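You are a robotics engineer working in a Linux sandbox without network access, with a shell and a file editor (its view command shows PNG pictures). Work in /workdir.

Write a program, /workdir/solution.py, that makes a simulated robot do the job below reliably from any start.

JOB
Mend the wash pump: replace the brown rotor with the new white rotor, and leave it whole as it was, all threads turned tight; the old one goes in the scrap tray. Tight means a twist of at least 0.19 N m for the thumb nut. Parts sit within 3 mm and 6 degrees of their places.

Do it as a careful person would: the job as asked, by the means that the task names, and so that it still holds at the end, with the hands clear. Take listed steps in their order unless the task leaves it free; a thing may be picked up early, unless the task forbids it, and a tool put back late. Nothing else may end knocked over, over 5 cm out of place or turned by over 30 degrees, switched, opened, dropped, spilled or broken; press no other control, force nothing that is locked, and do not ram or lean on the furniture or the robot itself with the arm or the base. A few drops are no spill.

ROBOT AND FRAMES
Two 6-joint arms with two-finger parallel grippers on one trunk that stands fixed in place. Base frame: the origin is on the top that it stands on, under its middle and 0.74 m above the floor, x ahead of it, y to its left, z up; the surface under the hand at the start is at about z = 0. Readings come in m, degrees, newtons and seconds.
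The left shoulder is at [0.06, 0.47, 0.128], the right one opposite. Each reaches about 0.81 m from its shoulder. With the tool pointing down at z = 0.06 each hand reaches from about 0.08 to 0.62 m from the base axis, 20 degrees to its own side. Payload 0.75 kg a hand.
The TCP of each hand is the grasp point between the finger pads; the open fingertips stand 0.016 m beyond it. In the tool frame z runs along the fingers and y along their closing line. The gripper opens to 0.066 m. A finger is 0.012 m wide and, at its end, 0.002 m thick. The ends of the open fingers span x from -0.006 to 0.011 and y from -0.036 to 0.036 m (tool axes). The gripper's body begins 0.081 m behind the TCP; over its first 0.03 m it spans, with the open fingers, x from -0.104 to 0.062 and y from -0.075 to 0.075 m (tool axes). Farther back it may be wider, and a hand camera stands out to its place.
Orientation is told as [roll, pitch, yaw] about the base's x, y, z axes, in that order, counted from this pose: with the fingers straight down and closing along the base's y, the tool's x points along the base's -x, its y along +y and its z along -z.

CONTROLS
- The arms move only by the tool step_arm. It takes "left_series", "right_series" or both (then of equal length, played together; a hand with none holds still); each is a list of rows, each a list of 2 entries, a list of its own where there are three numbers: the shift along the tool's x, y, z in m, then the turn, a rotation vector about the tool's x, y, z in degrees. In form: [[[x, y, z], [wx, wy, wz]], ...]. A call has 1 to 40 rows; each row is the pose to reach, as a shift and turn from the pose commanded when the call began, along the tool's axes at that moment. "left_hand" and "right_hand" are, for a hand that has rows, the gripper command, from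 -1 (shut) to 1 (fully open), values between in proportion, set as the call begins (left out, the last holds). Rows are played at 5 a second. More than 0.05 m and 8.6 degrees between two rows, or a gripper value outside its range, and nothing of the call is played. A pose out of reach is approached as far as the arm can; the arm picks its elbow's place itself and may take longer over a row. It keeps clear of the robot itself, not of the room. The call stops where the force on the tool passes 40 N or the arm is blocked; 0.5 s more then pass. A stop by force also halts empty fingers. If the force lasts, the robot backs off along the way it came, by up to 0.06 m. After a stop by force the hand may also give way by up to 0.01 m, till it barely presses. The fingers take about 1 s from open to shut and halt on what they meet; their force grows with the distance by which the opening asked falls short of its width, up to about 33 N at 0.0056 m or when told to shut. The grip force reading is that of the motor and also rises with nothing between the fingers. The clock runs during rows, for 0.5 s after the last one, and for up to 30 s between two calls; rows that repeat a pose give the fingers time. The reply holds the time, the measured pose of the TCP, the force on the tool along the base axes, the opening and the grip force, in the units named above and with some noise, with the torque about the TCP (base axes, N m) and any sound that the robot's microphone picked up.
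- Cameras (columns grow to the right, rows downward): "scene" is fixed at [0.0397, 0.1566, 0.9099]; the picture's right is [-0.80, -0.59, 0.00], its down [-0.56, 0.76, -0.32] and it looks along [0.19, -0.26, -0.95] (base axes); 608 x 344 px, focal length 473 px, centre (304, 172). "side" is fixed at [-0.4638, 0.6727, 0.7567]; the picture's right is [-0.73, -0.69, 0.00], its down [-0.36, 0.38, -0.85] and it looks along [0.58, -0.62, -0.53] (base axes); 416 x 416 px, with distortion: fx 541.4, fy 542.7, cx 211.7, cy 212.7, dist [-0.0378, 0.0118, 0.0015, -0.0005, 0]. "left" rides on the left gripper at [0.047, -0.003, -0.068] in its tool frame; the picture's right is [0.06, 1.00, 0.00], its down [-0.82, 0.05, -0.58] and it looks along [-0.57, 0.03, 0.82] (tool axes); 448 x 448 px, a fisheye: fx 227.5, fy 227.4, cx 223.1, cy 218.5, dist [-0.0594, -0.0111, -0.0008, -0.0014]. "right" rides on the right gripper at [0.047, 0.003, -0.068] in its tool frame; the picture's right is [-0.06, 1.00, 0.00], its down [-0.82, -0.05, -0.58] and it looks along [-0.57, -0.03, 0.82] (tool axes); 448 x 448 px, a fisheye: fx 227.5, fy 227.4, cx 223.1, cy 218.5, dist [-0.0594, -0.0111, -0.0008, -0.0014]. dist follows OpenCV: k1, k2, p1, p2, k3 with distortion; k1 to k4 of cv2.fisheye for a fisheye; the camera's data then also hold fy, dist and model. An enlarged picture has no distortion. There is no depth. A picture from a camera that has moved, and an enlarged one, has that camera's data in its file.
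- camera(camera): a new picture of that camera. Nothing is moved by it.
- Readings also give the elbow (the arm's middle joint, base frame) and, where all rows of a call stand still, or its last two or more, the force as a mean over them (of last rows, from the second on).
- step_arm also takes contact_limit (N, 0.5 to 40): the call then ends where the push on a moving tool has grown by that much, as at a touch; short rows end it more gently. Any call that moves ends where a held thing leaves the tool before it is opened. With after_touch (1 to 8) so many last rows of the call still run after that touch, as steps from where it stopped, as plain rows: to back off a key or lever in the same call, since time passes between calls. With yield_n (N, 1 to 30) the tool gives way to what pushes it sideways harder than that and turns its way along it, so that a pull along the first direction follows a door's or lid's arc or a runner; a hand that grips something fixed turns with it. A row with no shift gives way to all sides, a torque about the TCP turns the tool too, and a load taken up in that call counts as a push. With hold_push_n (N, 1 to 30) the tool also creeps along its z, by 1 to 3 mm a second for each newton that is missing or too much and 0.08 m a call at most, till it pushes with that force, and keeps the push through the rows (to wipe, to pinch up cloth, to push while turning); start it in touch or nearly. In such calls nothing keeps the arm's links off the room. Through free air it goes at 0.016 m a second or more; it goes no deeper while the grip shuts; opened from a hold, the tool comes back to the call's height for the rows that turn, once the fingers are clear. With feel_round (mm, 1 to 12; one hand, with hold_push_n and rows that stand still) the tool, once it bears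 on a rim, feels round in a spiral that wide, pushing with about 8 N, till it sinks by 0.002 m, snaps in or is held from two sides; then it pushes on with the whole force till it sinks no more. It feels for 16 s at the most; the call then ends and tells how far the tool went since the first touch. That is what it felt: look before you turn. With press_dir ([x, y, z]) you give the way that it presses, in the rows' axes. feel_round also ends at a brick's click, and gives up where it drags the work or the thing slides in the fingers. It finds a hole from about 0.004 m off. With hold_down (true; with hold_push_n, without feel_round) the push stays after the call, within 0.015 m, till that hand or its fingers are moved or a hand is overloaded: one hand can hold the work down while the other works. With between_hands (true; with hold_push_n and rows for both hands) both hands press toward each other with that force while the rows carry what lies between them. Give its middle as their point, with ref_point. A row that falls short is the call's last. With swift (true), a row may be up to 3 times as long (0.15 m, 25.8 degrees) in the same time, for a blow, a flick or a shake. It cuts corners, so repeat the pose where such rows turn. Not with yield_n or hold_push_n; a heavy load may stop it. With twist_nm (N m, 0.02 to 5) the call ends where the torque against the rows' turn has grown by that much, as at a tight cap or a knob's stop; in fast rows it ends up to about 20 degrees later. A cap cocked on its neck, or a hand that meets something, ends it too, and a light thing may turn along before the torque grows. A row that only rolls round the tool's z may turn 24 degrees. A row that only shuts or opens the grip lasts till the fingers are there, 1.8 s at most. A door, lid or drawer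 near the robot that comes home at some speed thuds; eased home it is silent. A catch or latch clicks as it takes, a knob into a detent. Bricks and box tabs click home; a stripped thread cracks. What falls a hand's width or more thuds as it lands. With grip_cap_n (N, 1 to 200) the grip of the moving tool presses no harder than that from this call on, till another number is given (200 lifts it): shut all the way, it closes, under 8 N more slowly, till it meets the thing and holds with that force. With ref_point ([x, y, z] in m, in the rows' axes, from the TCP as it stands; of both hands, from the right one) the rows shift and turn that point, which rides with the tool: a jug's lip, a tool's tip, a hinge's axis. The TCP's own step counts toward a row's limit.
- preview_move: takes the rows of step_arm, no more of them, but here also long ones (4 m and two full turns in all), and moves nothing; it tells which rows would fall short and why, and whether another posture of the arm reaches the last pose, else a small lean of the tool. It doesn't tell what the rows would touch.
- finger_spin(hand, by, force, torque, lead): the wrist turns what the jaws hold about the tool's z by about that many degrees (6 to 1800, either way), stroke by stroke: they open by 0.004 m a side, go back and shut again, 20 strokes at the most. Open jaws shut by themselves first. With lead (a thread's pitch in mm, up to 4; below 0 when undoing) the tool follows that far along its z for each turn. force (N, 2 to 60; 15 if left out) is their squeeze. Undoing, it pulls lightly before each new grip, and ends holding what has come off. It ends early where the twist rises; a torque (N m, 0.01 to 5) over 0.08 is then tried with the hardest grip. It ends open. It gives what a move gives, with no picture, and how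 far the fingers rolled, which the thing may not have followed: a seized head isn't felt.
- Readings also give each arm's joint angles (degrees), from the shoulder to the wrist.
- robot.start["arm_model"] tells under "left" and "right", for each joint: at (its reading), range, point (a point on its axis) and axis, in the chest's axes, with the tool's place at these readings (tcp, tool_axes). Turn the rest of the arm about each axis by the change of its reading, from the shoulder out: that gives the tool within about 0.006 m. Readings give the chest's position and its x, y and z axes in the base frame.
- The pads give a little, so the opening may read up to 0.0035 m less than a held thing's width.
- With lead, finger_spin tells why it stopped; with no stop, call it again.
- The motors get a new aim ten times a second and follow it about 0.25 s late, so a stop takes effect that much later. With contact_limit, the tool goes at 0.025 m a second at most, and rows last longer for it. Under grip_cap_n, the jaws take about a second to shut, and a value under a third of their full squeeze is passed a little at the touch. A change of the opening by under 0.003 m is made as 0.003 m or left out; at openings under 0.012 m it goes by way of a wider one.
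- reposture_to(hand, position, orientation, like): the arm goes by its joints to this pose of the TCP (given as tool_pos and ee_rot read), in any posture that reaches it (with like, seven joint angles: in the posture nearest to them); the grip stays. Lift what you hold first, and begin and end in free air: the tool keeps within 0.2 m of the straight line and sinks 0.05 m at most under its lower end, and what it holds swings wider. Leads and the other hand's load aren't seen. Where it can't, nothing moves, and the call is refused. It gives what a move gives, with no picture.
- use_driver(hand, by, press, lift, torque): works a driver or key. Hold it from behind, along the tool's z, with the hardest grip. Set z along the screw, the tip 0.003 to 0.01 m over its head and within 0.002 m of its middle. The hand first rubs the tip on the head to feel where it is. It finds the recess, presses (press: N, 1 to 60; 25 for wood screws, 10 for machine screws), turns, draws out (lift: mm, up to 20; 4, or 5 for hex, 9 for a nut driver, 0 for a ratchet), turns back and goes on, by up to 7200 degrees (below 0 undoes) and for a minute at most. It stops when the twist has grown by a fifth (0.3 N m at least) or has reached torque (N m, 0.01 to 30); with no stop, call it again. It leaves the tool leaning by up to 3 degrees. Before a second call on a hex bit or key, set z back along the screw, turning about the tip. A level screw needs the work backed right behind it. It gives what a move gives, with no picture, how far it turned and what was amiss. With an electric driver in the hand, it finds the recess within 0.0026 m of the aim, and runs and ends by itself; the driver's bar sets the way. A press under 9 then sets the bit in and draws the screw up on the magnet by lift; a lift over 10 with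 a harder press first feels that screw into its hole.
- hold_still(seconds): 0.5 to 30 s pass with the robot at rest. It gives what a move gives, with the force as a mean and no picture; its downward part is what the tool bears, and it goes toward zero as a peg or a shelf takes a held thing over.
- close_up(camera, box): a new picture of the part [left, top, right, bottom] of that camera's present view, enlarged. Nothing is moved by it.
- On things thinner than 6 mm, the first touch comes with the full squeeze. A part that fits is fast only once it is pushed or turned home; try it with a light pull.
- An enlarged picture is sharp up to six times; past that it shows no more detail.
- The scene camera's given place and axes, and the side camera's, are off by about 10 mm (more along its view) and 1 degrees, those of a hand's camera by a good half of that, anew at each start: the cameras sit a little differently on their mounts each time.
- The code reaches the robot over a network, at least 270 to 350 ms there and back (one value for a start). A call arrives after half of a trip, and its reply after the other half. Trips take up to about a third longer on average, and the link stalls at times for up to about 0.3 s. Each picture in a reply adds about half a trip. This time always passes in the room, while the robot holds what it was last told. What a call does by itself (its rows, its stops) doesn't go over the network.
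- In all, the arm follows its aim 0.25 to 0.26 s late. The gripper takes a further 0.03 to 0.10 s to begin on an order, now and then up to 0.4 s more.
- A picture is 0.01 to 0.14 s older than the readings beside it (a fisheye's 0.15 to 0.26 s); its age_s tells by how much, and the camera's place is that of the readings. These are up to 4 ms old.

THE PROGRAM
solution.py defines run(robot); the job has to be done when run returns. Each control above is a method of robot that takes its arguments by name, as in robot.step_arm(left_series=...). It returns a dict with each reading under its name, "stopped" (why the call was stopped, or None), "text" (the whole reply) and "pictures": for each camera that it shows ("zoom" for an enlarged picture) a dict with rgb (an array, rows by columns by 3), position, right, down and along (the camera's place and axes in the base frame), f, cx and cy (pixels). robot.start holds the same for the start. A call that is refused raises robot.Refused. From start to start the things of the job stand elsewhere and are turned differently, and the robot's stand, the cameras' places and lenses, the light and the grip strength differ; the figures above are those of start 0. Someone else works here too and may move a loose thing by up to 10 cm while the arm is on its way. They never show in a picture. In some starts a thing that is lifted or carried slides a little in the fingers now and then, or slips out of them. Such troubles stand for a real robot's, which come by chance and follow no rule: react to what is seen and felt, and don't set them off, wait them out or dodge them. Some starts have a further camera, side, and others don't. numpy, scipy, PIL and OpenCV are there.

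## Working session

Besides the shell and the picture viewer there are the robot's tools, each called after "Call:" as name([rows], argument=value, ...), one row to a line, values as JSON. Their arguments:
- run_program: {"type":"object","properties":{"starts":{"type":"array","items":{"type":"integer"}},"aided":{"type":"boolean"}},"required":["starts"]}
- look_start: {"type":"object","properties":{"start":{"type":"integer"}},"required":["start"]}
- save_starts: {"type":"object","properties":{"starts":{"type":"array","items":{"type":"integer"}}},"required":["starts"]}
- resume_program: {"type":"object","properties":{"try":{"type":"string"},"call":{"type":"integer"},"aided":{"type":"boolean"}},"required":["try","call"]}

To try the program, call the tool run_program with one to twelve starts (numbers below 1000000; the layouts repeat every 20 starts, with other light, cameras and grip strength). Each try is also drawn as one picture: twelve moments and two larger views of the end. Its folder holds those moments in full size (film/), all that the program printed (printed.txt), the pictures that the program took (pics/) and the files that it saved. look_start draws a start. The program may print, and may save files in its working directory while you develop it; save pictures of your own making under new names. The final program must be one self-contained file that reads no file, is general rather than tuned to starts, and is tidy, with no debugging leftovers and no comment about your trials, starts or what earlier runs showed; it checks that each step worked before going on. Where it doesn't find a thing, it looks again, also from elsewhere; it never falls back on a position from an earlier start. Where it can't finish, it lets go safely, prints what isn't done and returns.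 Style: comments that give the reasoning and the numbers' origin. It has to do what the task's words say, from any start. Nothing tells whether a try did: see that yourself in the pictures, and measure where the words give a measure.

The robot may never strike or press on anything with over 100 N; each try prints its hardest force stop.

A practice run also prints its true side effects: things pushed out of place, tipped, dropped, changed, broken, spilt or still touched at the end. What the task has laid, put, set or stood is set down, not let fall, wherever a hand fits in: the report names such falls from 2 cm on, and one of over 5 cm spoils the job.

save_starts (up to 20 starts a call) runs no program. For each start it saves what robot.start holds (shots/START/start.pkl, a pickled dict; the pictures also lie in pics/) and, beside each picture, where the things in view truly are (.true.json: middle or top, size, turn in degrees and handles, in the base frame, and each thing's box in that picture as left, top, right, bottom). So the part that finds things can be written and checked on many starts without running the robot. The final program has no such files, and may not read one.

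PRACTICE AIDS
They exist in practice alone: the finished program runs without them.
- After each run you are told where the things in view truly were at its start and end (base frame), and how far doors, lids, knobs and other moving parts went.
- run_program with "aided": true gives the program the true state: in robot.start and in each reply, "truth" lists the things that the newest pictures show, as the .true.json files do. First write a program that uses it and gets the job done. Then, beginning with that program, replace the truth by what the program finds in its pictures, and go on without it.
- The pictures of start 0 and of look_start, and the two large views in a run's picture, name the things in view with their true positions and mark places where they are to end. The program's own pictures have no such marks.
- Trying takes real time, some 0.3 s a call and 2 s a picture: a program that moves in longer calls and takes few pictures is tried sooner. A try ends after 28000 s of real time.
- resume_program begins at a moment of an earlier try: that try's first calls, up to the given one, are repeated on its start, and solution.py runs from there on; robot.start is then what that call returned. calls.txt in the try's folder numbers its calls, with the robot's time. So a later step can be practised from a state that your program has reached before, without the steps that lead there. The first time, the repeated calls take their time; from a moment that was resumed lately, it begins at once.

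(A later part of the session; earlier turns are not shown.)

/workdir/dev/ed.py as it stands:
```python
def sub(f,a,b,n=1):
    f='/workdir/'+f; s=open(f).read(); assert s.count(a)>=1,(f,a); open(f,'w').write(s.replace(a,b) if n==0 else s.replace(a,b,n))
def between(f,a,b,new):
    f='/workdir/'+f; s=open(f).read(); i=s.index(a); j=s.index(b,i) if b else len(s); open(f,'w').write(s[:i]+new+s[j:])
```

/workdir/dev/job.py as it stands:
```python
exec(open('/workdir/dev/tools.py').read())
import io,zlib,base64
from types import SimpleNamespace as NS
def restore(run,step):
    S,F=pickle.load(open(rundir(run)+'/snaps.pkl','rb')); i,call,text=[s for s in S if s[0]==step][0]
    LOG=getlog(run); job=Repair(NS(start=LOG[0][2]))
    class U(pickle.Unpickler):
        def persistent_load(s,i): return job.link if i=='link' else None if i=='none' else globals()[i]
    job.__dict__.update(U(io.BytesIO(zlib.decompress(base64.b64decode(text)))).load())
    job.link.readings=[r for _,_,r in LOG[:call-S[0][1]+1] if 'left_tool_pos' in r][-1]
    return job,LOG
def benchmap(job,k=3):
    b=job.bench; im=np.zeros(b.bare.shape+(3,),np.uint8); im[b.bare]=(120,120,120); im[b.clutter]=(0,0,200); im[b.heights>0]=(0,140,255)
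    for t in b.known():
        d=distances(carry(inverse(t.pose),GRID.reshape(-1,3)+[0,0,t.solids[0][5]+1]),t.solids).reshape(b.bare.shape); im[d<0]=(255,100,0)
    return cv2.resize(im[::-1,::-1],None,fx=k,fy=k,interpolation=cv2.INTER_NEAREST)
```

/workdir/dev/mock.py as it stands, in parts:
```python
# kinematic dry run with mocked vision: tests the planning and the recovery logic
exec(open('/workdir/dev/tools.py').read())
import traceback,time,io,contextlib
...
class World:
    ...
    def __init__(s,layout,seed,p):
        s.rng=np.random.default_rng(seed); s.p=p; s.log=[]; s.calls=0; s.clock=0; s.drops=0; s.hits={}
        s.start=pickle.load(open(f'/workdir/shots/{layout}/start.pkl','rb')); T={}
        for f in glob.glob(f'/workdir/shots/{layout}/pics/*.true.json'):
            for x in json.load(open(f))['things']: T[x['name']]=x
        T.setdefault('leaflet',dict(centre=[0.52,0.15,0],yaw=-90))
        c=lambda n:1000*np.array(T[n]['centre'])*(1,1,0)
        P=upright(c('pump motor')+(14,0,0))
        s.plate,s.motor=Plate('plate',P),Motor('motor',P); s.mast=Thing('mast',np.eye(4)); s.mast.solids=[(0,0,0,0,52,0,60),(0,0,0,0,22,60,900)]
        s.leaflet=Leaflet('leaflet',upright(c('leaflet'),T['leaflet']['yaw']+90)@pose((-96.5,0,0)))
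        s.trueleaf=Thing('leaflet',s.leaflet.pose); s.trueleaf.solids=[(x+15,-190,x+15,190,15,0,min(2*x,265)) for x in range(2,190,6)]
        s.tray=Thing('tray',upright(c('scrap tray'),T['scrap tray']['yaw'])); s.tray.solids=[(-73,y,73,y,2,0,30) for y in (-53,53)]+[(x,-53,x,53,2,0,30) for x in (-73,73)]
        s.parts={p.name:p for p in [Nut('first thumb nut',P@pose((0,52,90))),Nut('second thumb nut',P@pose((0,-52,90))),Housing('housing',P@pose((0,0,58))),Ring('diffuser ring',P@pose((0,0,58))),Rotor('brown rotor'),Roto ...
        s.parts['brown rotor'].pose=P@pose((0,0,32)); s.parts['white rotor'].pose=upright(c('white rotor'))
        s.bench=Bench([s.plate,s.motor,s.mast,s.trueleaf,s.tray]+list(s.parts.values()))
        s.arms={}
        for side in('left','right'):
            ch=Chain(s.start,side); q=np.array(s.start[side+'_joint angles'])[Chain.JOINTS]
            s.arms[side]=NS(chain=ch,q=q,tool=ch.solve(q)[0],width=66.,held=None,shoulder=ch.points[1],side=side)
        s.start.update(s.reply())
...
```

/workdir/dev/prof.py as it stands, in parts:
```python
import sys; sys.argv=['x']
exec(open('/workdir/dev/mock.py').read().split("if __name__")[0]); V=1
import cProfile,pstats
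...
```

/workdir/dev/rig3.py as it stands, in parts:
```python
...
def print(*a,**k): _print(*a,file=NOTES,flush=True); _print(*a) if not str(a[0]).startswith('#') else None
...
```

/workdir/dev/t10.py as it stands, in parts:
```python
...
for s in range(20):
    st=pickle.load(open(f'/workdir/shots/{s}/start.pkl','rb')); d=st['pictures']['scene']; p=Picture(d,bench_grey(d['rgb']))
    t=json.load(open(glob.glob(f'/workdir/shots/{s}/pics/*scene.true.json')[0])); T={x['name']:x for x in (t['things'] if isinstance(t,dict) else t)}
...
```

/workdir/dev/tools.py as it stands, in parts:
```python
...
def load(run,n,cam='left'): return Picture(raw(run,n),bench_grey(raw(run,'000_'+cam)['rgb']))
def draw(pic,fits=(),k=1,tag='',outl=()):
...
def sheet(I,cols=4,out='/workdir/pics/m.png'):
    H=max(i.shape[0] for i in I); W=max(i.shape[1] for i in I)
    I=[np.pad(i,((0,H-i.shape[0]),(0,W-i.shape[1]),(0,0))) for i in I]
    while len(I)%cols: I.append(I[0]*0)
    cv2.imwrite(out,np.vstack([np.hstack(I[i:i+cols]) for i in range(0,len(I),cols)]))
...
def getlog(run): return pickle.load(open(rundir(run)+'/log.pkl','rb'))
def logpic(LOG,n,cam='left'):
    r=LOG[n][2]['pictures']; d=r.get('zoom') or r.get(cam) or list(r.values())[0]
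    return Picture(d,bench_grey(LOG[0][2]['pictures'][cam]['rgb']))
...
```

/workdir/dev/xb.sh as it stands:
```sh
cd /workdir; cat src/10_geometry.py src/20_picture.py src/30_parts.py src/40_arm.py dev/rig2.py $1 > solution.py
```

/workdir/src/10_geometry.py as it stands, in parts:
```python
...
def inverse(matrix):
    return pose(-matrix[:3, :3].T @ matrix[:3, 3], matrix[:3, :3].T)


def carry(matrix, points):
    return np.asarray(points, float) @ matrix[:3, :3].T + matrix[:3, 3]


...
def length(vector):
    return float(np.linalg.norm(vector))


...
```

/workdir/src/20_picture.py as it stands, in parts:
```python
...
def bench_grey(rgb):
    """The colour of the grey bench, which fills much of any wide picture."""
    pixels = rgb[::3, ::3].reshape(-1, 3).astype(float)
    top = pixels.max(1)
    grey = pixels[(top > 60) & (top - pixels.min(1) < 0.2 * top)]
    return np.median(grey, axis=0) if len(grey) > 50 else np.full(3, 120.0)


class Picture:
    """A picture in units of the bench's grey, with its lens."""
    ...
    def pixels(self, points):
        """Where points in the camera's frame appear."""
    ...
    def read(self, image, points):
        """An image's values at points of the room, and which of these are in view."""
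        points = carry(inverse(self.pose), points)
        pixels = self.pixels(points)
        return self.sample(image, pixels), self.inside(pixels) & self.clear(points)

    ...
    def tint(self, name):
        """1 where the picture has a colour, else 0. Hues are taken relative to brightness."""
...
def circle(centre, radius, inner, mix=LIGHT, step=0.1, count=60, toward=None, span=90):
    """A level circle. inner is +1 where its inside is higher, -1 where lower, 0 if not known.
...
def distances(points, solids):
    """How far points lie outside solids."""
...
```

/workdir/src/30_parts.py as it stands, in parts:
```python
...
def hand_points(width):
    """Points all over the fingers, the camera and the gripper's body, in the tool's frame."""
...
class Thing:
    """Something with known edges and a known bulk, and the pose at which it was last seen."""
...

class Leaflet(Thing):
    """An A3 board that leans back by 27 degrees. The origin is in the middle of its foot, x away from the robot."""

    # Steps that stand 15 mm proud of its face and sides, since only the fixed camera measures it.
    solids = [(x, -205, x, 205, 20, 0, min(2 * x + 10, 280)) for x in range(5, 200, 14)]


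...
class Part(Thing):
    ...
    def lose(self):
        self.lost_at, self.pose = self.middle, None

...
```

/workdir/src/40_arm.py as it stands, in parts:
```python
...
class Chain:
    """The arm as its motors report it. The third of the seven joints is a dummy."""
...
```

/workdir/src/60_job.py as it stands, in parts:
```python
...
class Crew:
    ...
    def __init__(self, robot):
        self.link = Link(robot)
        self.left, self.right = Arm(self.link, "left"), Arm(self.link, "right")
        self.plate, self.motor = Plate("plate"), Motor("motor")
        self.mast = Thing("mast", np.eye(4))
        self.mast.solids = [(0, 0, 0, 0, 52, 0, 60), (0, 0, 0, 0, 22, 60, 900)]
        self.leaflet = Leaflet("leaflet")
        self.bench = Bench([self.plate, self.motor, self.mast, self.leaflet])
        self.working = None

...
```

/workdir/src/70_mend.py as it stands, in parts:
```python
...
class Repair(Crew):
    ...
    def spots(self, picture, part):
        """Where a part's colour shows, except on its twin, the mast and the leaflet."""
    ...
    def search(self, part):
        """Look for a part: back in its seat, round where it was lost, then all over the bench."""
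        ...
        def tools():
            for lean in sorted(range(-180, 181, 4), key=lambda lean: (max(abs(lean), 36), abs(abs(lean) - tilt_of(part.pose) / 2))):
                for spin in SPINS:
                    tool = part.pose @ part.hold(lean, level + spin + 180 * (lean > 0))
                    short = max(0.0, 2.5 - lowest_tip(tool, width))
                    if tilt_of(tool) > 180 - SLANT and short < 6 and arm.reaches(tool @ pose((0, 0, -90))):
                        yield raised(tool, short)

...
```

```bash
cd /workdir && cat > /tmp/f.py <<'EOF'
exec(open('/workdir/dev/job.py').read())
import re
OUT,st=pickle.load(open('/workdir/runs/019_start16/body.pkl','rb')); ch=Chain(st,'left')
for z,start,dyaw,lean,T,r in OUT:
    m=re.search(r'\(row (\d+): ([^;]*)',r)
    if not m: print(z,start[:2],dyaw,lean,r[:60]); continue
    k=int(m.group(1))-1; t=T[k]; L=hand_points(66); P=carry(t,L); d=np.linalg.norm(P[:,:2],axis=1); j=d.argmin()
    dd=np.where(L[:,2]>-100,d,999); j2=dd.argmin()
    print(z,start[:2],dyaw,lean,'row',k+1,m.group(2)[-12:],'tcp',t[:2,3].round(),round(length(t[:2,3])),'min',round(d[j]),L[j].round(),round(P[j,2]),'| mast in tool',carry(inverse(t),(0,0,t[2,3]+100)).round())
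EOF
python /tmp/f.py
```

```text
15 [200. 110.] 0 0 row 28 robot's body tcp [90. 50.] 103 min 28 [ -9. -75. -81.] 96 | mast in tool [ -14. -102. -100.]
15 [200. 110.] 90 0 row 32 robot's body tcp [73. 40.] 83 min 13 [  70.  -15. -111.] 126 | mast in tool [  83.  -11. -100.]
15 [200. 110.] -90 0 row 25 robot's body tcp [104.  57.] 118 min 13 [-104.   15. -111.] 126 | mast in tool [-117.   16. -100.]
15 [200. 110.] 150 0 row 29 robot's body tcp [86. 47.] 98 min 4 [ 62.  75. -81.] 96 | mast in tool [  60.   78. -100.]
15 [200. 110.] 0 35 row 31 robot's body tcp [77. 43.] 88 min 51 [ -2. -36.  15.] 23 | mast in tool [ -17. -129.  -31.]
15 [ 40. 230.] 0 0 row 25 robot's body tcp [ 21. 122.] 123 min 19 [-104.  -12.  -81.] 96 | mast in tool [-123.  -11. -100.]
15 [ 40. 230.] 90 0 row 29 robot's body tcp [ 18. 102.] 103 min 29 [ 15. -75. -81.] 96 | mast in tool [   9. -103. -100.]
15 [ 40. 230.] -90 0 row 3 he shoulder) tcp [ 40. 230.] 233 min 158 [-21.  75. -81.] 96 | mast in tool [ -21.  233. -100.]
15 [ 40. 230.] 150 0 row 34 robot's body tcp [13. 77.] 78 min 10 [ 62. -38. -81.] 96 | mast in tool [  71.  -33. -100.]
15 [ 40. 230.] 0 35 row 3 this posture tcp [ 40. 230.] 233 min 194 [-104.  -25.  -81.] 142 | mast in tool [-248.  -22.   52.]
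15 [-130.  190.] 0 0 row 27 robot's body tcp [-62.  91.] 110 min 28 [-45.  75. -81.] 96 | mast in tool [ -40.  103. -100.]
15 [-130.  190.] 90 0 row 29 robot's body tcp [-57.  83.] 100 min 1 [-92. -38. -81.] 96 | mast in tool [ -93.  -37. -100.]
15 [-130.  190.] -90 0 row 3 he shoulder) tcp [-130.  190.] 230 min 145 [  70.   75. -111.] 126 | mast in tool [ 214.   84. -100.]
15 [-130.  190.] 150 0 row 28 robot's body tcp [-59.  87.] 105 min 30 [-21. -75. -81.] 96 | mast in tool [ -16. -104. -100.]
15 [-130.  190.] 0 35 row 31 robot's body tcp [-51.  74.] 90 min 55 [-2. 36. 15.] 22 | mast in tool [-48. 122. -30.]
15 [230.   0.] 0 0 row 29 robot's body tcp [100.   0.] 100 min 19 [  35.  -75. -111.] 126 | mast in tool [  34.  -94. -100.]
15 [230.   0.] 90 0 row 35 robot's body tcp [70.  0.] 70 min 4 [ 62.  25. -81.] 96 | mast in tool [  66.   24. -100.]
15 [230.   0.] -90 0 row 29 robot's body tcp [100.   0.] 100 min 4 [-92. -38. -81.] 96 | mast in tool [ -94.  -34. -100.]
15 [230.   0.] 150 0 row 29 robot's body tcp [100.   0.] 100 min 24 [ 15.  75. -81.] 96 | mast in tool [  18.   98. -100.]
15 [230.   0.] 0 35 row 32 robot's body tcp [85.  0.] 85 min 47 [  8. -36.  15.] 23 | mast in tool [  43. -119.  -33.]
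60 [200. 110.] 0 0 row 33 robot's body tcp [69. 38.] 78 min 3 [ -9. -75. -81.] 141 | mast in tool [ -10.  -78. -100.]
60 [200. 110.] 90 0 row 37 robot's body tcp [51. 28.] 58 min 6 [ 62. -12. -81.] 141 | mast in tool [  58.   -8. -100.]
60 [200. 110.] -90 0 row 28 robot's body tcp [90. 50.] 103 min 2 [-104.   12.  -81.] 141 | mast in tool [-102.   14. -100.]
60 [200. 110.] 150 0 row 34 robot's body tcp [64. 35.] 73 min 7 [ 50.  62. -81.] 141 | mast in tool [  45.   58. -100.]
60 [200. 110.] 0 35 row 35 robot's body tcp [60. 33.] 68 min 31 [ -2. -36.  15.] 68 | mast in tool [ -15. -112.  -43.]
60 [ 40. 230.] 0 0 row 27 robot's body tcp [ 19. 112.] 113 min 9 [-104.  -12.  -81.] 141 | mast in tool [-113.  -10. -100.]
60 [ 40. 230.] 90 0 row 32 robot's body tcp [15. 87.] 88 min 14 [  3. -75. -81.] 141 | mast in tool [   8.  -88. -100.]
60 [ 40. 230.] -90 0 row 3 he shoulder) tcp [ 40. 230.] 233 min 158 [-21.  75. -81.] 141 | mast in tool [ -21.  233. -100.]
60 [ 40. 230.] 150 0 row 35 robot's body tcp [13. 72.] 73 min 8 [ 62. -25. -81.] 141 | mast in tool [  67.  -31. -100.]
60 [ 40. 230.] 0 35 every row is in reach
60 [-130.  190.] 0 0 row 32 robot's body tcp [-48.  70.] 85 min 5 [-33.  75. -81.] 141 | mast in tool [ -31.   79. -100.]
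60 [-130.  190.] 90 0 row 35 robot's body tcp [-40.  58.] 70 min 3 [-68. -25. -81.] 141 | mast in tool [ -65.  -26. -100.]
60 [-130.  190.] -90 0 row 3 he shoulder) tcp [-130.  190.] 230 min 145 [  70.   75. -111.] 171 | mast in tool [ 214.   84. -100.]
60 [-130.  190.] 150 0 row 29 robot's body tcp [-57.  83.] 100 min 25 [ -9. -75. -81.] 141 | mast in tool [ -15.  -99. -100.]
60 [-130.  190.] 0 35 row 36 robot's body tcp [-37.  54.] 65 min 31 [-2. 36. 15.] 67 | mast in tool [-40. 103. -45.]
60 [230.   0.] 0 0 row 33 robot's body tcp [80.  0.] 80 min 1 [ 26. -75. -81.] 141 | mast in tool [  27.  -75. -100.]
60 [230.   0.] 90 0 row 40 robot's body tcp [45.  0.] 45 min 5 [ 47.  15. -60.] 120 | mast in tool [  42.   15. -100.]
60 [230.   0.] -90 0 row 32 robot's body tcp [85.  0.] 85 min 4 [-80. -25. -81.] 141 | mast in tool [ -80.  -29. -100.]
60 [230.   0.] 150 0 row 33 robot's body tcp [80.  0.] 80 min 4 [ 15.  75. -81.] 141 | mast in tool [  14.   79. -100.]
60 [230.   0.] 0 35 row 36 robot's body tcp [65.  0.] 65 min 27 [  8. -36.  15.] 68 | mast in tool [  38. -104.  -45.]
120 [200. 110.] 0 0 row 37 robot's body tcp [51. 28.] 58 min 4 [ -4. -58. -75.] 195 | mast in tool [  -8.  -58. -100.]
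120 [200. 110.] 90 0 row 40 robot's body tcp [38. 21.] 43 min 7 [ 47.   0. -60.] 180 | mast in tool [  43.   -6. -100.]
120 [200. 110.] -90 0 row 32 robot's body tcp [73. 40.] 83 min 3 [-80.  12. -81.] 201 | mast in tool [ -83.   11. -100.]
120 [200. 110.] 150 0 row 38 robot's body tcp [47. 26.] 53 min 4 [  35.   45. -111.] 231 | mast in tool [  32.   42. -100.]
120 [200. 110.] 0 35 row 40 robot's body tcp [38. 21.] 43 min 6 [ -2. -36.  15.] 128 | mast in tool [-12. -92. -57.]
120 [ 40. 230.] 0 0 every row is in reach
120 [ 40. 230.] 90 0 row 35 robot's body tcp [13. 72.] 73 min 4 [  3. -75. -81.] 201 | mast in tool [   6.  -73. -100.]
120 [ 40. 230.] -90 0 row 3 he shoulder) tcp [ 40. 230.] 233 min 158 [-21.  75. -81.] 201 | mast in tool [ -21.  233. -100.]
120 [ 40. 230.] 150 0 row 37 robot's body tcp [11. 63.] 63 min 5 [ 62. -25. -81.] 201 | mast in tool [  58.  -27. -100.]
120 [ 40. 230.] 0 35 every row is in reach
120 [-130.  190.] 0 0 row 32 robot's body tcp [-48.  70.] 85 min 5 [-33.  75. -81.] 201 | mast in tool [ -31.   79. -100.]
120 [-130.  190.] 90 0 row 32 robot's body tcp [-48.  70.] 85 min 6 [-80. -25. -81.] 201 | mast in tool [ -79.  -31. -100.]
120 [-130.  190.] -90 0 row 3 he shoulder) tcp [-130.  190.] 230 min 145 [  70.   75. -111.] 231 | mast in tool [ 214.   84. -100.]
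120 [-130.  190.] 150 0 row 27 robot's body tcp [-62.  91.] 110 min 34 [-21. -75. -81.] 201 | mast in tool [ -16. -109. -100.]
120 [-130.  190.] 0 35 row 40 robot's body tcp [-26.  37.] 45 min 14 [-6. 41.  3.] 141 | mast in tool [-34.  88. -56.]
120 [230.   0.] 0 0 row 38 robot's body tcp [55.  0.] 55 min 2 [ 20. -50. -45.] 165 | mast in tool [  19.  -52. -100.]
120 [230.   0.] 90 0 every row is in reach
120 [230.   0.] -90 0 row 35 robot's body tcp [70.  0.] 70 min 3 [-68. -25. -81.] 201 | mast in tool [ -66.  -24. -100.]
120 [230.   0.] 150 0 row 38 robot's body tcp [55.  0.] 55 min 6 [ 15.  50. -81.] 201 | mast in tool [  10.   54. -100.]
120 [230.   0.] 0 35 every row is in reach
190 [200. 110.] 0 0 every row is in reach
190 [200. 110.] 90 0 every row is in reach
190 [200. 110.] -90 0 row 36 robot's body tcp [55. 30.] 63 min 7 [-68.  12. -81.] 271 | mast in tool [ -63.    8. -100.]
190 [200. 110.] 150 0 every row is in reach
190 [200. 110.] 0 35 every row is in reach
190 [ 40. 230.] 0 0 every row is in reach
190 [ 40. 230.] 90 0 every row is in reach
190 [ 40. 230.] -90 0 row 3 he shoulder) tcp [ 40. 230.] 233 min 158 [-21.  75. -81.] 271 | mast in tool [ -21.  233. -100.]
190 [ 40. 230.] 150 0 every row is in reach
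190 [ 40. 230.] 0 35 every row is in reach
190 [-130.  190.] 0 0 row 27 robot's body tcp [-62.  91.] 110 min 28 [-45.  75. -81.] 271 | mast in tool [ -40.  103. -100.]
190 [-130.  190.] 90 0 row 29 robot's body tcp [-57.  83.] 100 min 1 [-92. -38. -81.] 271 | mast in tool [ -93.  -37. -100.]
190 [-130.  190.] -90 0 row 3 he shoulder) tcp [-130.  190.] 230 min 145 [  70.   75. -111.] 301 | mast in tool [ 214.   84. -100.]
190 [-130.  190.] 150 0 row 30 robot's body tcp [-54.  79.] 95 min 20 [ -9. -75. -81.] 271 | mast in tool [ -14.  -94. -100.]
190 [-130.  190.] 0 35 every row is in reach
190 [230.   0.] 0 0 every row is in reach
190 [230.   0.] 90 0 every row is in reach
190 [230.   0.] -90 0 row 39 robot's body tcp [50.  0.] 50 min 5 [-45. -12. -81.] 271 | mast in tool [ -47.  -17. -100.]
190 [230.   0.] 150 0 every row is in reach
190 [230.   0.] 0 35 every row is in reach
260 [200. 110.] 0 0 every row is in reach
260 [200. 110.] 90 0 every row is in reach
260 [200. 110.] -90 0 every row is in reach
260 [200. 110.] 150 0 every row is in reach
260 [200. 110.] 0 35 every row is in reach
260 [ 40. 230.] 0 0 every row is in reach
260 [ 40. 230.] 90 0 every row is in reach
260 [ 40. 230.] -90 0 row 3 he shoulder) tcp [ 40. 230.] 233 min 158 [-21.  75. -81.] 341 | mast in tool [ -21.  233. -100.]
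260 [ 40. 230.] 150 0 every row is in reach
260 [ 40. 230.] 0 35 every row is in reach
260 [-130.  190.] 0 0 row 24 robot's body tcp [-71. 103.] 125 min 42 [-45.  75. -81.] 341 | mast in tool [ -46.  117. -100.]
260 [-130.  190.] 90 0 row 28 robot's body tcp [-59.  87.] 105 min 6 [-92. -38. -81.] 341 | mast in tool [ -98.  -38. -100.]
260 [-130.  190.] -90 0 row 3 he shoulder) tcp [-130.  190.] 230 min 145 [  70.   75. -111.] 371 | mast in tool [ 214.   84. -100.]
260 [-130.  190.] 150 0 row 37 robot's body tcp [-34.  50.] 60 min 3 [ -9. -62. -81.] 341 | mast in tool [  -9.  -60. -100.]
260 [-130.  190.] 0 35 row 38 robot's body tcp [-31.  46.] 55 min 22 [-2. 36. 15.] 267 | mast in tool [-37.  95. -50.]
260 [230.   0.] 0 0 every row is in reach
260 [230.   0.] 90 0 every row is in reach
260 [230.   0.] -90 0 every row is in reach
260 [230.   0.] 150 0 every row is in reach
260 [230.   0.] 0 35 row 3 he shoulder) tcp [230.   0.] 230 min 192 [  8. -36.  15.] 268 | mast in tool [  84. -231.   50.]
330 [200. 110.] 0 0 every row is in reach
330 [200. 110.] 90 0 every row is in reach
330 [200. 110.] -90 0 every row is in reach
330 [200. 110.] 150 0 every row is in reach
330 [200. 110.] 0 35 every row is in reach
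330 [ 40. 230.] 0 0 every row is in reach
330 [ 40. 230.] 90 0 every row is in reach
330 [ 40. 230.] -90 0 row 3 he shoulder) tcp [ 40. 230.] 233 min 158 [-21.  75. -81.] 411 | mast in tool [ -21.  233. -100.]
330 [ 40. 230.] 150 0 every row is in reach
330 [ 40. 230.] 0 35 every row is in reach
330 [-130.  190.] 0 0 row 22 robot's body tcp [-76. 112.] 135 min 51 [-45.  75. -81.] 411 | mast in tool [ -49.  126. -100.]
330 [-130.  190.] 90 0 row 32 robot's body tcp [-48.  70.] 85 min 6 [-80. -25. -81.] 411 | mast in tool [ -79.  -31. -100.]
330 [-130.  190.] -90 0 row 3 he shoulder) tcp [-130.  190.] 230 min 145 [  70.   75. -111.] 441 | mast in tool [ 214.   84. -100.]
330 [-130.  190.] 150 0 every row is in reach
330 [-130.  190.] 0 35 row 36 robot's body tcp [-37.  54.] 65 min 31 [-2. 36. 15.] 337 | mast in tool [-40. 103. -45.]
330 [230.   0.] 0 0 row 3 he shoulder) tcp [230.   0.] 230 min 142 [  70.  -75. -111.] 441 | mast in tool [  78. -216. -100.]
330 [230.   0.] 90 0 row 3 he shoulder) tcp [230.   0.] 230 min 146 [  70.   75. -111.] 441 | mast in tool [ 216.   78. -100.]
330 [230.   0.] -90 0 row 3 he shoulder) tcp [230.   0.] 230 min 112 [-104.  -75.  -81.] 411 | mast in tool [-216.  -78. -100.]
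330 [230.   0.] 150 0 row 3 he shoulder) tcp [230.   0.] 230 min 151 [ 38.  75. -81.] 411 | mast in tool [  40.  226. -100.]
330 [230.   0.] 0 35 row 3 he shoulder) tcp [230.   0.] 230 min 192 [  8. -36.  15.] 338 | mast in tool [  84. -231.   50.]
```

```bash
cd /workdir && cat > /tmp/f.py <<'EOF'
exec(open('/workdir/dev/tools.py').read())
I=[]
for s in range(20):
    st=pickle.load(open(f'/workdir/shots/{s}/start.pkl','rb'))
    if 'side' in st['pictures'] and len(I)<8:
        d=st['pictures']['side']; im=d['rgb'][:,:,::-1].copy(); p=Picture(d,np.ones(3))
        for z in range(0,700,50):
            for x,c in ((0,(0,255,0)),(-z*0.25,(0,0,255))):
                u=p.pixels(carry(inverse(p.pose),(x,0,z))); cv2.circle(im,tuple(u.astype(int)),2,c,-1)
        cv2.putText(im,f"{s} {(1000*st['pictures']['scene']['position']).round()}",(3,14),0,0.5,(0,255,255),1); I.append(im)
sheet(I,4)
EOF
python /tmp/f.py
```

```text
(no output)
```

View /workdir/pics/m.png

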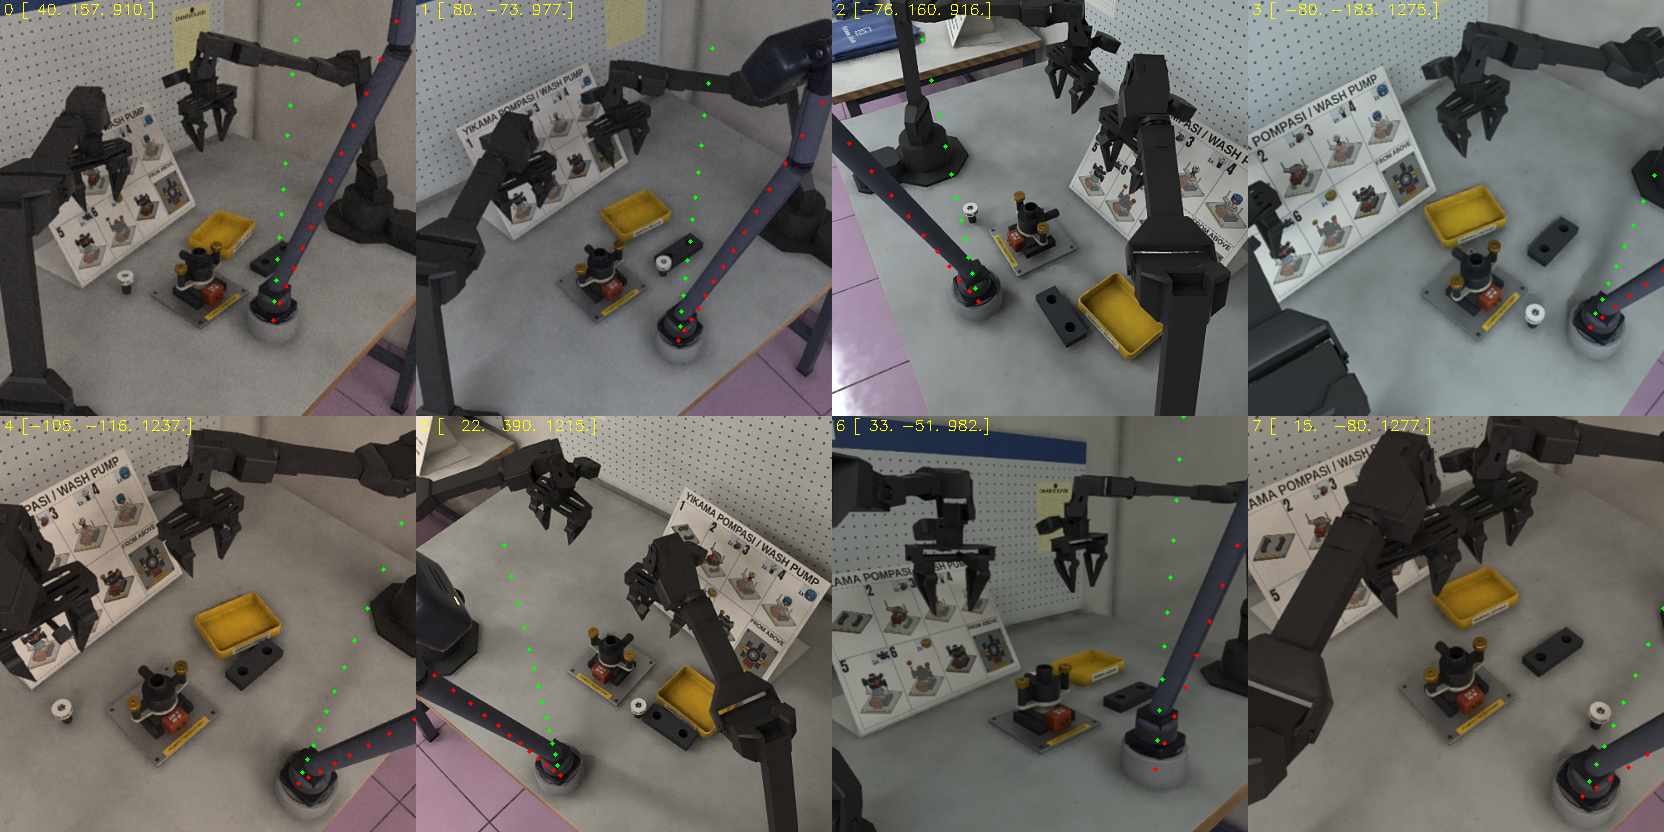

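```bash
cd /workdir && cat > /tmp/f.py <<'EOF'
exec(open('/workdir/dev/job.py').read())
import re
OUT,st=pickle.load(open('/workdir/runs/019_start16/body.pkl','rb')); ch=Chain(st,'left')
def solids(s,z0,r,rf,hf): return [(0,0,0,0,rf,0,hf)]+[(-s*max(0,z-z0),0,-s*max(0,z+40-z0),0,r,z,z+40) for z in range(hf,700,40)]
for s,z0,r,rf,hf in ((0.25,0,22,52,60),(0.3,90,22,52,100),(0.3,60,25,52,100),(0.33,100,25,50,100),(0.27,60,28,52,100)):
    B=[];F=[]
    for z,start,dyaw,lean,T,txt in OUT:
        m=re.search(r'\(row (\d+): ([^;]*)',txt)
        if m and 'body' not in m.group(2): continue
        t=T[int(m.group(1))-1] if m else T[-1]; L=hand_points(66); P=carry(t,L); pads=np.where(L[:,2]<-55,8,0)
        w=carry(t,(0,0,-170)); fa=np.linspace(w,np.r_[60,470,w[2]],40)[:24]; P=np.vstack([P,fa]); pads=np.r_[pads,np.full(24,55)]
        (B if m else F).append(((distances(P,solids(s,z0,r,rf,hf))-pads).min(),z,start[0],dyaw,lean))
    B=np.array(B); print(s,z0,r,rf,hf,'blocked at room: max',np.sort(B[:,0])[-6:],'median',np.median(B[:,0]),'min',B[:,0].min(),B[B[:,0].argsort()[-3:],1:].tolist())
EOF
python /tmp/f.py
```

```text
0.25 0 22 52 60 blocked at room: max [-1.32  1.88  2.98  5.12  5.85  6.39] median -13.30239004691514 min -27.014161623476014 [[60.0, 230.0, 0.0, 35.0], [60.0, 200.0, 0.0, 35.0], [120.0, 200.0, 0.0, 35.0]]
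0.3 90 22 52 100 blocked at room: max [-13.97 -12.66 -12.    -5.07  -1.32   3.08] median -22.465934509795616 min -33.0 [[15.0, 230.0, 0.0, 35.0], [15.0, 200.0, 0.0, 35.0], [15.0, -130.0, 0.0, 35.0]]
0.3 60 25 52 100 blocked at room: max [-12.    -9.95  -8.58  -5.07  -1.32   3.08] median -21.571728991244782 min -33.0 [[15.0, 230.0, 0.0, 35.0], [15.0, 200.0, 0.0, 35.0], [15.0, -130.0, 0.0, 35.0]]
0.33 100 25 50 100 blocked at room: max [-17.   -13.76 -13.76  -3.07   0.68   5.08] median -22.962298924877132 min -33.0 [[15.0, 230.0, 0.0, 35.0], [15.0, 200.0, 0.0, 35.0], [15.0, -130.0, 0.0, 35.0]]
0.27 60 28 52 100 blocked at room: max [-15.04 -12.47 -12.16  -5.07  -1.32   3.08] median -23.382677860825872 min -33.0 [[15.0, 230.0, 0.0, 35.0], [15.0, 200.0, 0.0, 35.0], [15.0, -130.0, 0.0, 35.0]]
```

```bash
cd /workdir && python - <<'EOF'
exec(open('dev/ed.py').read())
sub('src/60_job.py',"""        self.mast = Thing("mast", np.eye(4))
        self.mast.solids = [(0, 0, 0, 0, 52, 0, 60), (0, 0, 0, 0, 22, 60, 900)]
        self.leaflet = Leaflet("leaflet")
""","""        self.mast, self.leaflet = Mast("mast", np.eye(4)), Leaflet("leaflet")
""")
sub('src/30_parts.py',"class Leaflet(Thing):",'''class Mast(Thing):
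    """The robot's trunk: a round foot, and a pole that leans back by 17 degrees."""

    solids = ([(0, 0, 0, 0, 50, 0, 60), (0, 0, 0, 0, 38, 60, 100)]
              + [(27 - 0.3 * z, 0, 9 - 0.3 * z, 0, 22, z, z + 60) for z in range(100, 700, 60)])


class Leaflet(Thing):''')
sub('dev/mock.py',"s.mast=Thing('mast',np.eye(4)); s.mast.solids=[(0,0,0,0,52,0,60),(0,0,0,0,22,60,900)]","s.mast=Mast('mast',np.eye(4))")
EOF
cat > dev/t22.py <<'EOF'
exec(open('/workdir/dev/job.py').read())
# wide pictures with spots: run step partname calls...
d=sys.argv[1]; job,LOG=restore(d,int(sys.argv[2])); part=[p for p in job.bench.things if sys.argv[3] in p.name][0]; I=[]
if part.pose is not None: part.lose()
def wide(n):
    r=LOG[n][2]; data=list(r['pictures'].values())[0]
    if 'note' not in r: return Picture(data,bench_grey(data['rgb']))
    p=Picture(data,r['note']['grey']); p.pose=r['note']['camera']; p.hand=(r['note']['mount'],r['note']['width']); return p
for n in map(int,sys.argv[4:]):
    p=wide(n); S=job.spots(p,part); k=800/p.size[0]; im=draw(p,k=k,tag=n)
    w=cv2.resize(p.tint(part.tints[0]),im.shape[1::-1])>0.5; im[w]=(im[w]*[1,0.6,1]).astype(np.uint8)
    for j,u in enumerate(p.pixels(carry(inverse(p.pose),S))*k): cv2.circle(im,tuple(u.astype(int)),14,(0,0,255),1); cv2.putText(im,str(j),tuple((u+14).astype(int)),0,0.6,(0,0,255),2)
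    print(n,S[:6].tolist()); I.append(im)
sheet(I,2)
EOF
cat > /tmp/f.py <<'EOF'
exec(open('/workdir/dev/job.py').read())
for d,a,b in (('20',274,330),('21',374,410)):
    LOG=getlog('/workdir/runs/018_start'+d); print([(n,LOG[n][1].get('camera')) for n in range(a,b) if LOG[n][0]=='camera'])
EOF
python /tmp/f.py; grep STEP runs/018_start2[01]/notes.txt | tail -14
```

```text
[(279, 'left'), (280, 'left'), (282, 'left'), (289, 'left'), (293, 'left'), (296, 'scene'), (299, 'left'), (305, 'left'), (310, 'right'), (314, 'left'), (316, 'left'), (322, 'left'), (324, 'left'), (328, 'right')]
[(386, 'left'), (387, 'left'), (389, 'left'), (396, 'left'), (398, 'left'), (401, 'scene'), (404, 'left')]
runs/018_start20/notes.txt:#86 t=200 STEP 4 take off the second thumb nut
runs/018_start20/notes.txt:#146 t=381 STEP 5 take off the housing
runs/018_start20/notes.txt:#174 t=448 STEP 6 take off the diffuser ring
runs/018_start20/notes.txt:#201 t=508 STEP 7 put the brown rotor in the scrap tray
runs/018_start20/notes.txt:#254 t=620 STEP 8 put in the white rotor
runs/018_start21/notes.txt:#-1 t=0 STEP 0 find the pump
runs/018_start21/notes.txt:#3 t=8 STEP 1 find the white rotor
runs/018_start21/notes.txt:#29 t=55 STEP 2 find bare bench for the parts
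runs/018_start21/notes.txt:#51 t=94 STEP 3 take off the first thumb nut
runs/018_start21/notes.txt:#166 t=395 STEP 4 take off the second thumb nut
runs/018_start21/notes.txt:#235 t=597 STEP 5 take off the housing
runs/018_start21/notes.txt:#262 t=659 STEP 6 take off the diffuser ring
runs/018_start21/notes.txt:#289 t=716 STEP 7 put the brown rotor in the scrap tray
runs/018_start21/notes.txt:#328 t=815 STEP 8 put in the white rotor
```

```bash
cd /workdir && python dev/t22.py /workdir/runs/018_start20 8 white 279 296 289 305 && cp pics/m.png pics/m1.png && python dev/t22.py /workdir/runs/018_start21 8 white 386 401 396 398
```

```text
279 [[128.0, 104.0, 46.0], [176.0, 52.0, 102.0], [40.0, 96.0, 38.0], [-24.0, -60.0, 38.0]]
296 [[288.0, 108.0, 38.0], [140.0, 44.0, 98.0], [-48.0, -60.0, 38.0]]
289 [[156.0, 64.0, 98.0], [88.0, 84.0, 38.0], [8.0, 88.0, 38.0], [-4.0, -80.0, 38.0]]
305 [[188.0, 108.0, 46.0], [184.0, 60.0, 98.0]]
386 [[224.0, 8.0, 98.0], [192.0, -80.0, 38.0], [120.0, 216.0, 94.0], [80.0, 164.0, 38.0], [120.0, 276.0, 38.0]]
401 [[208.0, 36.0, 98.0], [188.0, -84.0, 38.0], [-8.0, 536.0, 38.0]]
396 [[192.0, -80.0, 38.0]]
398 []
```

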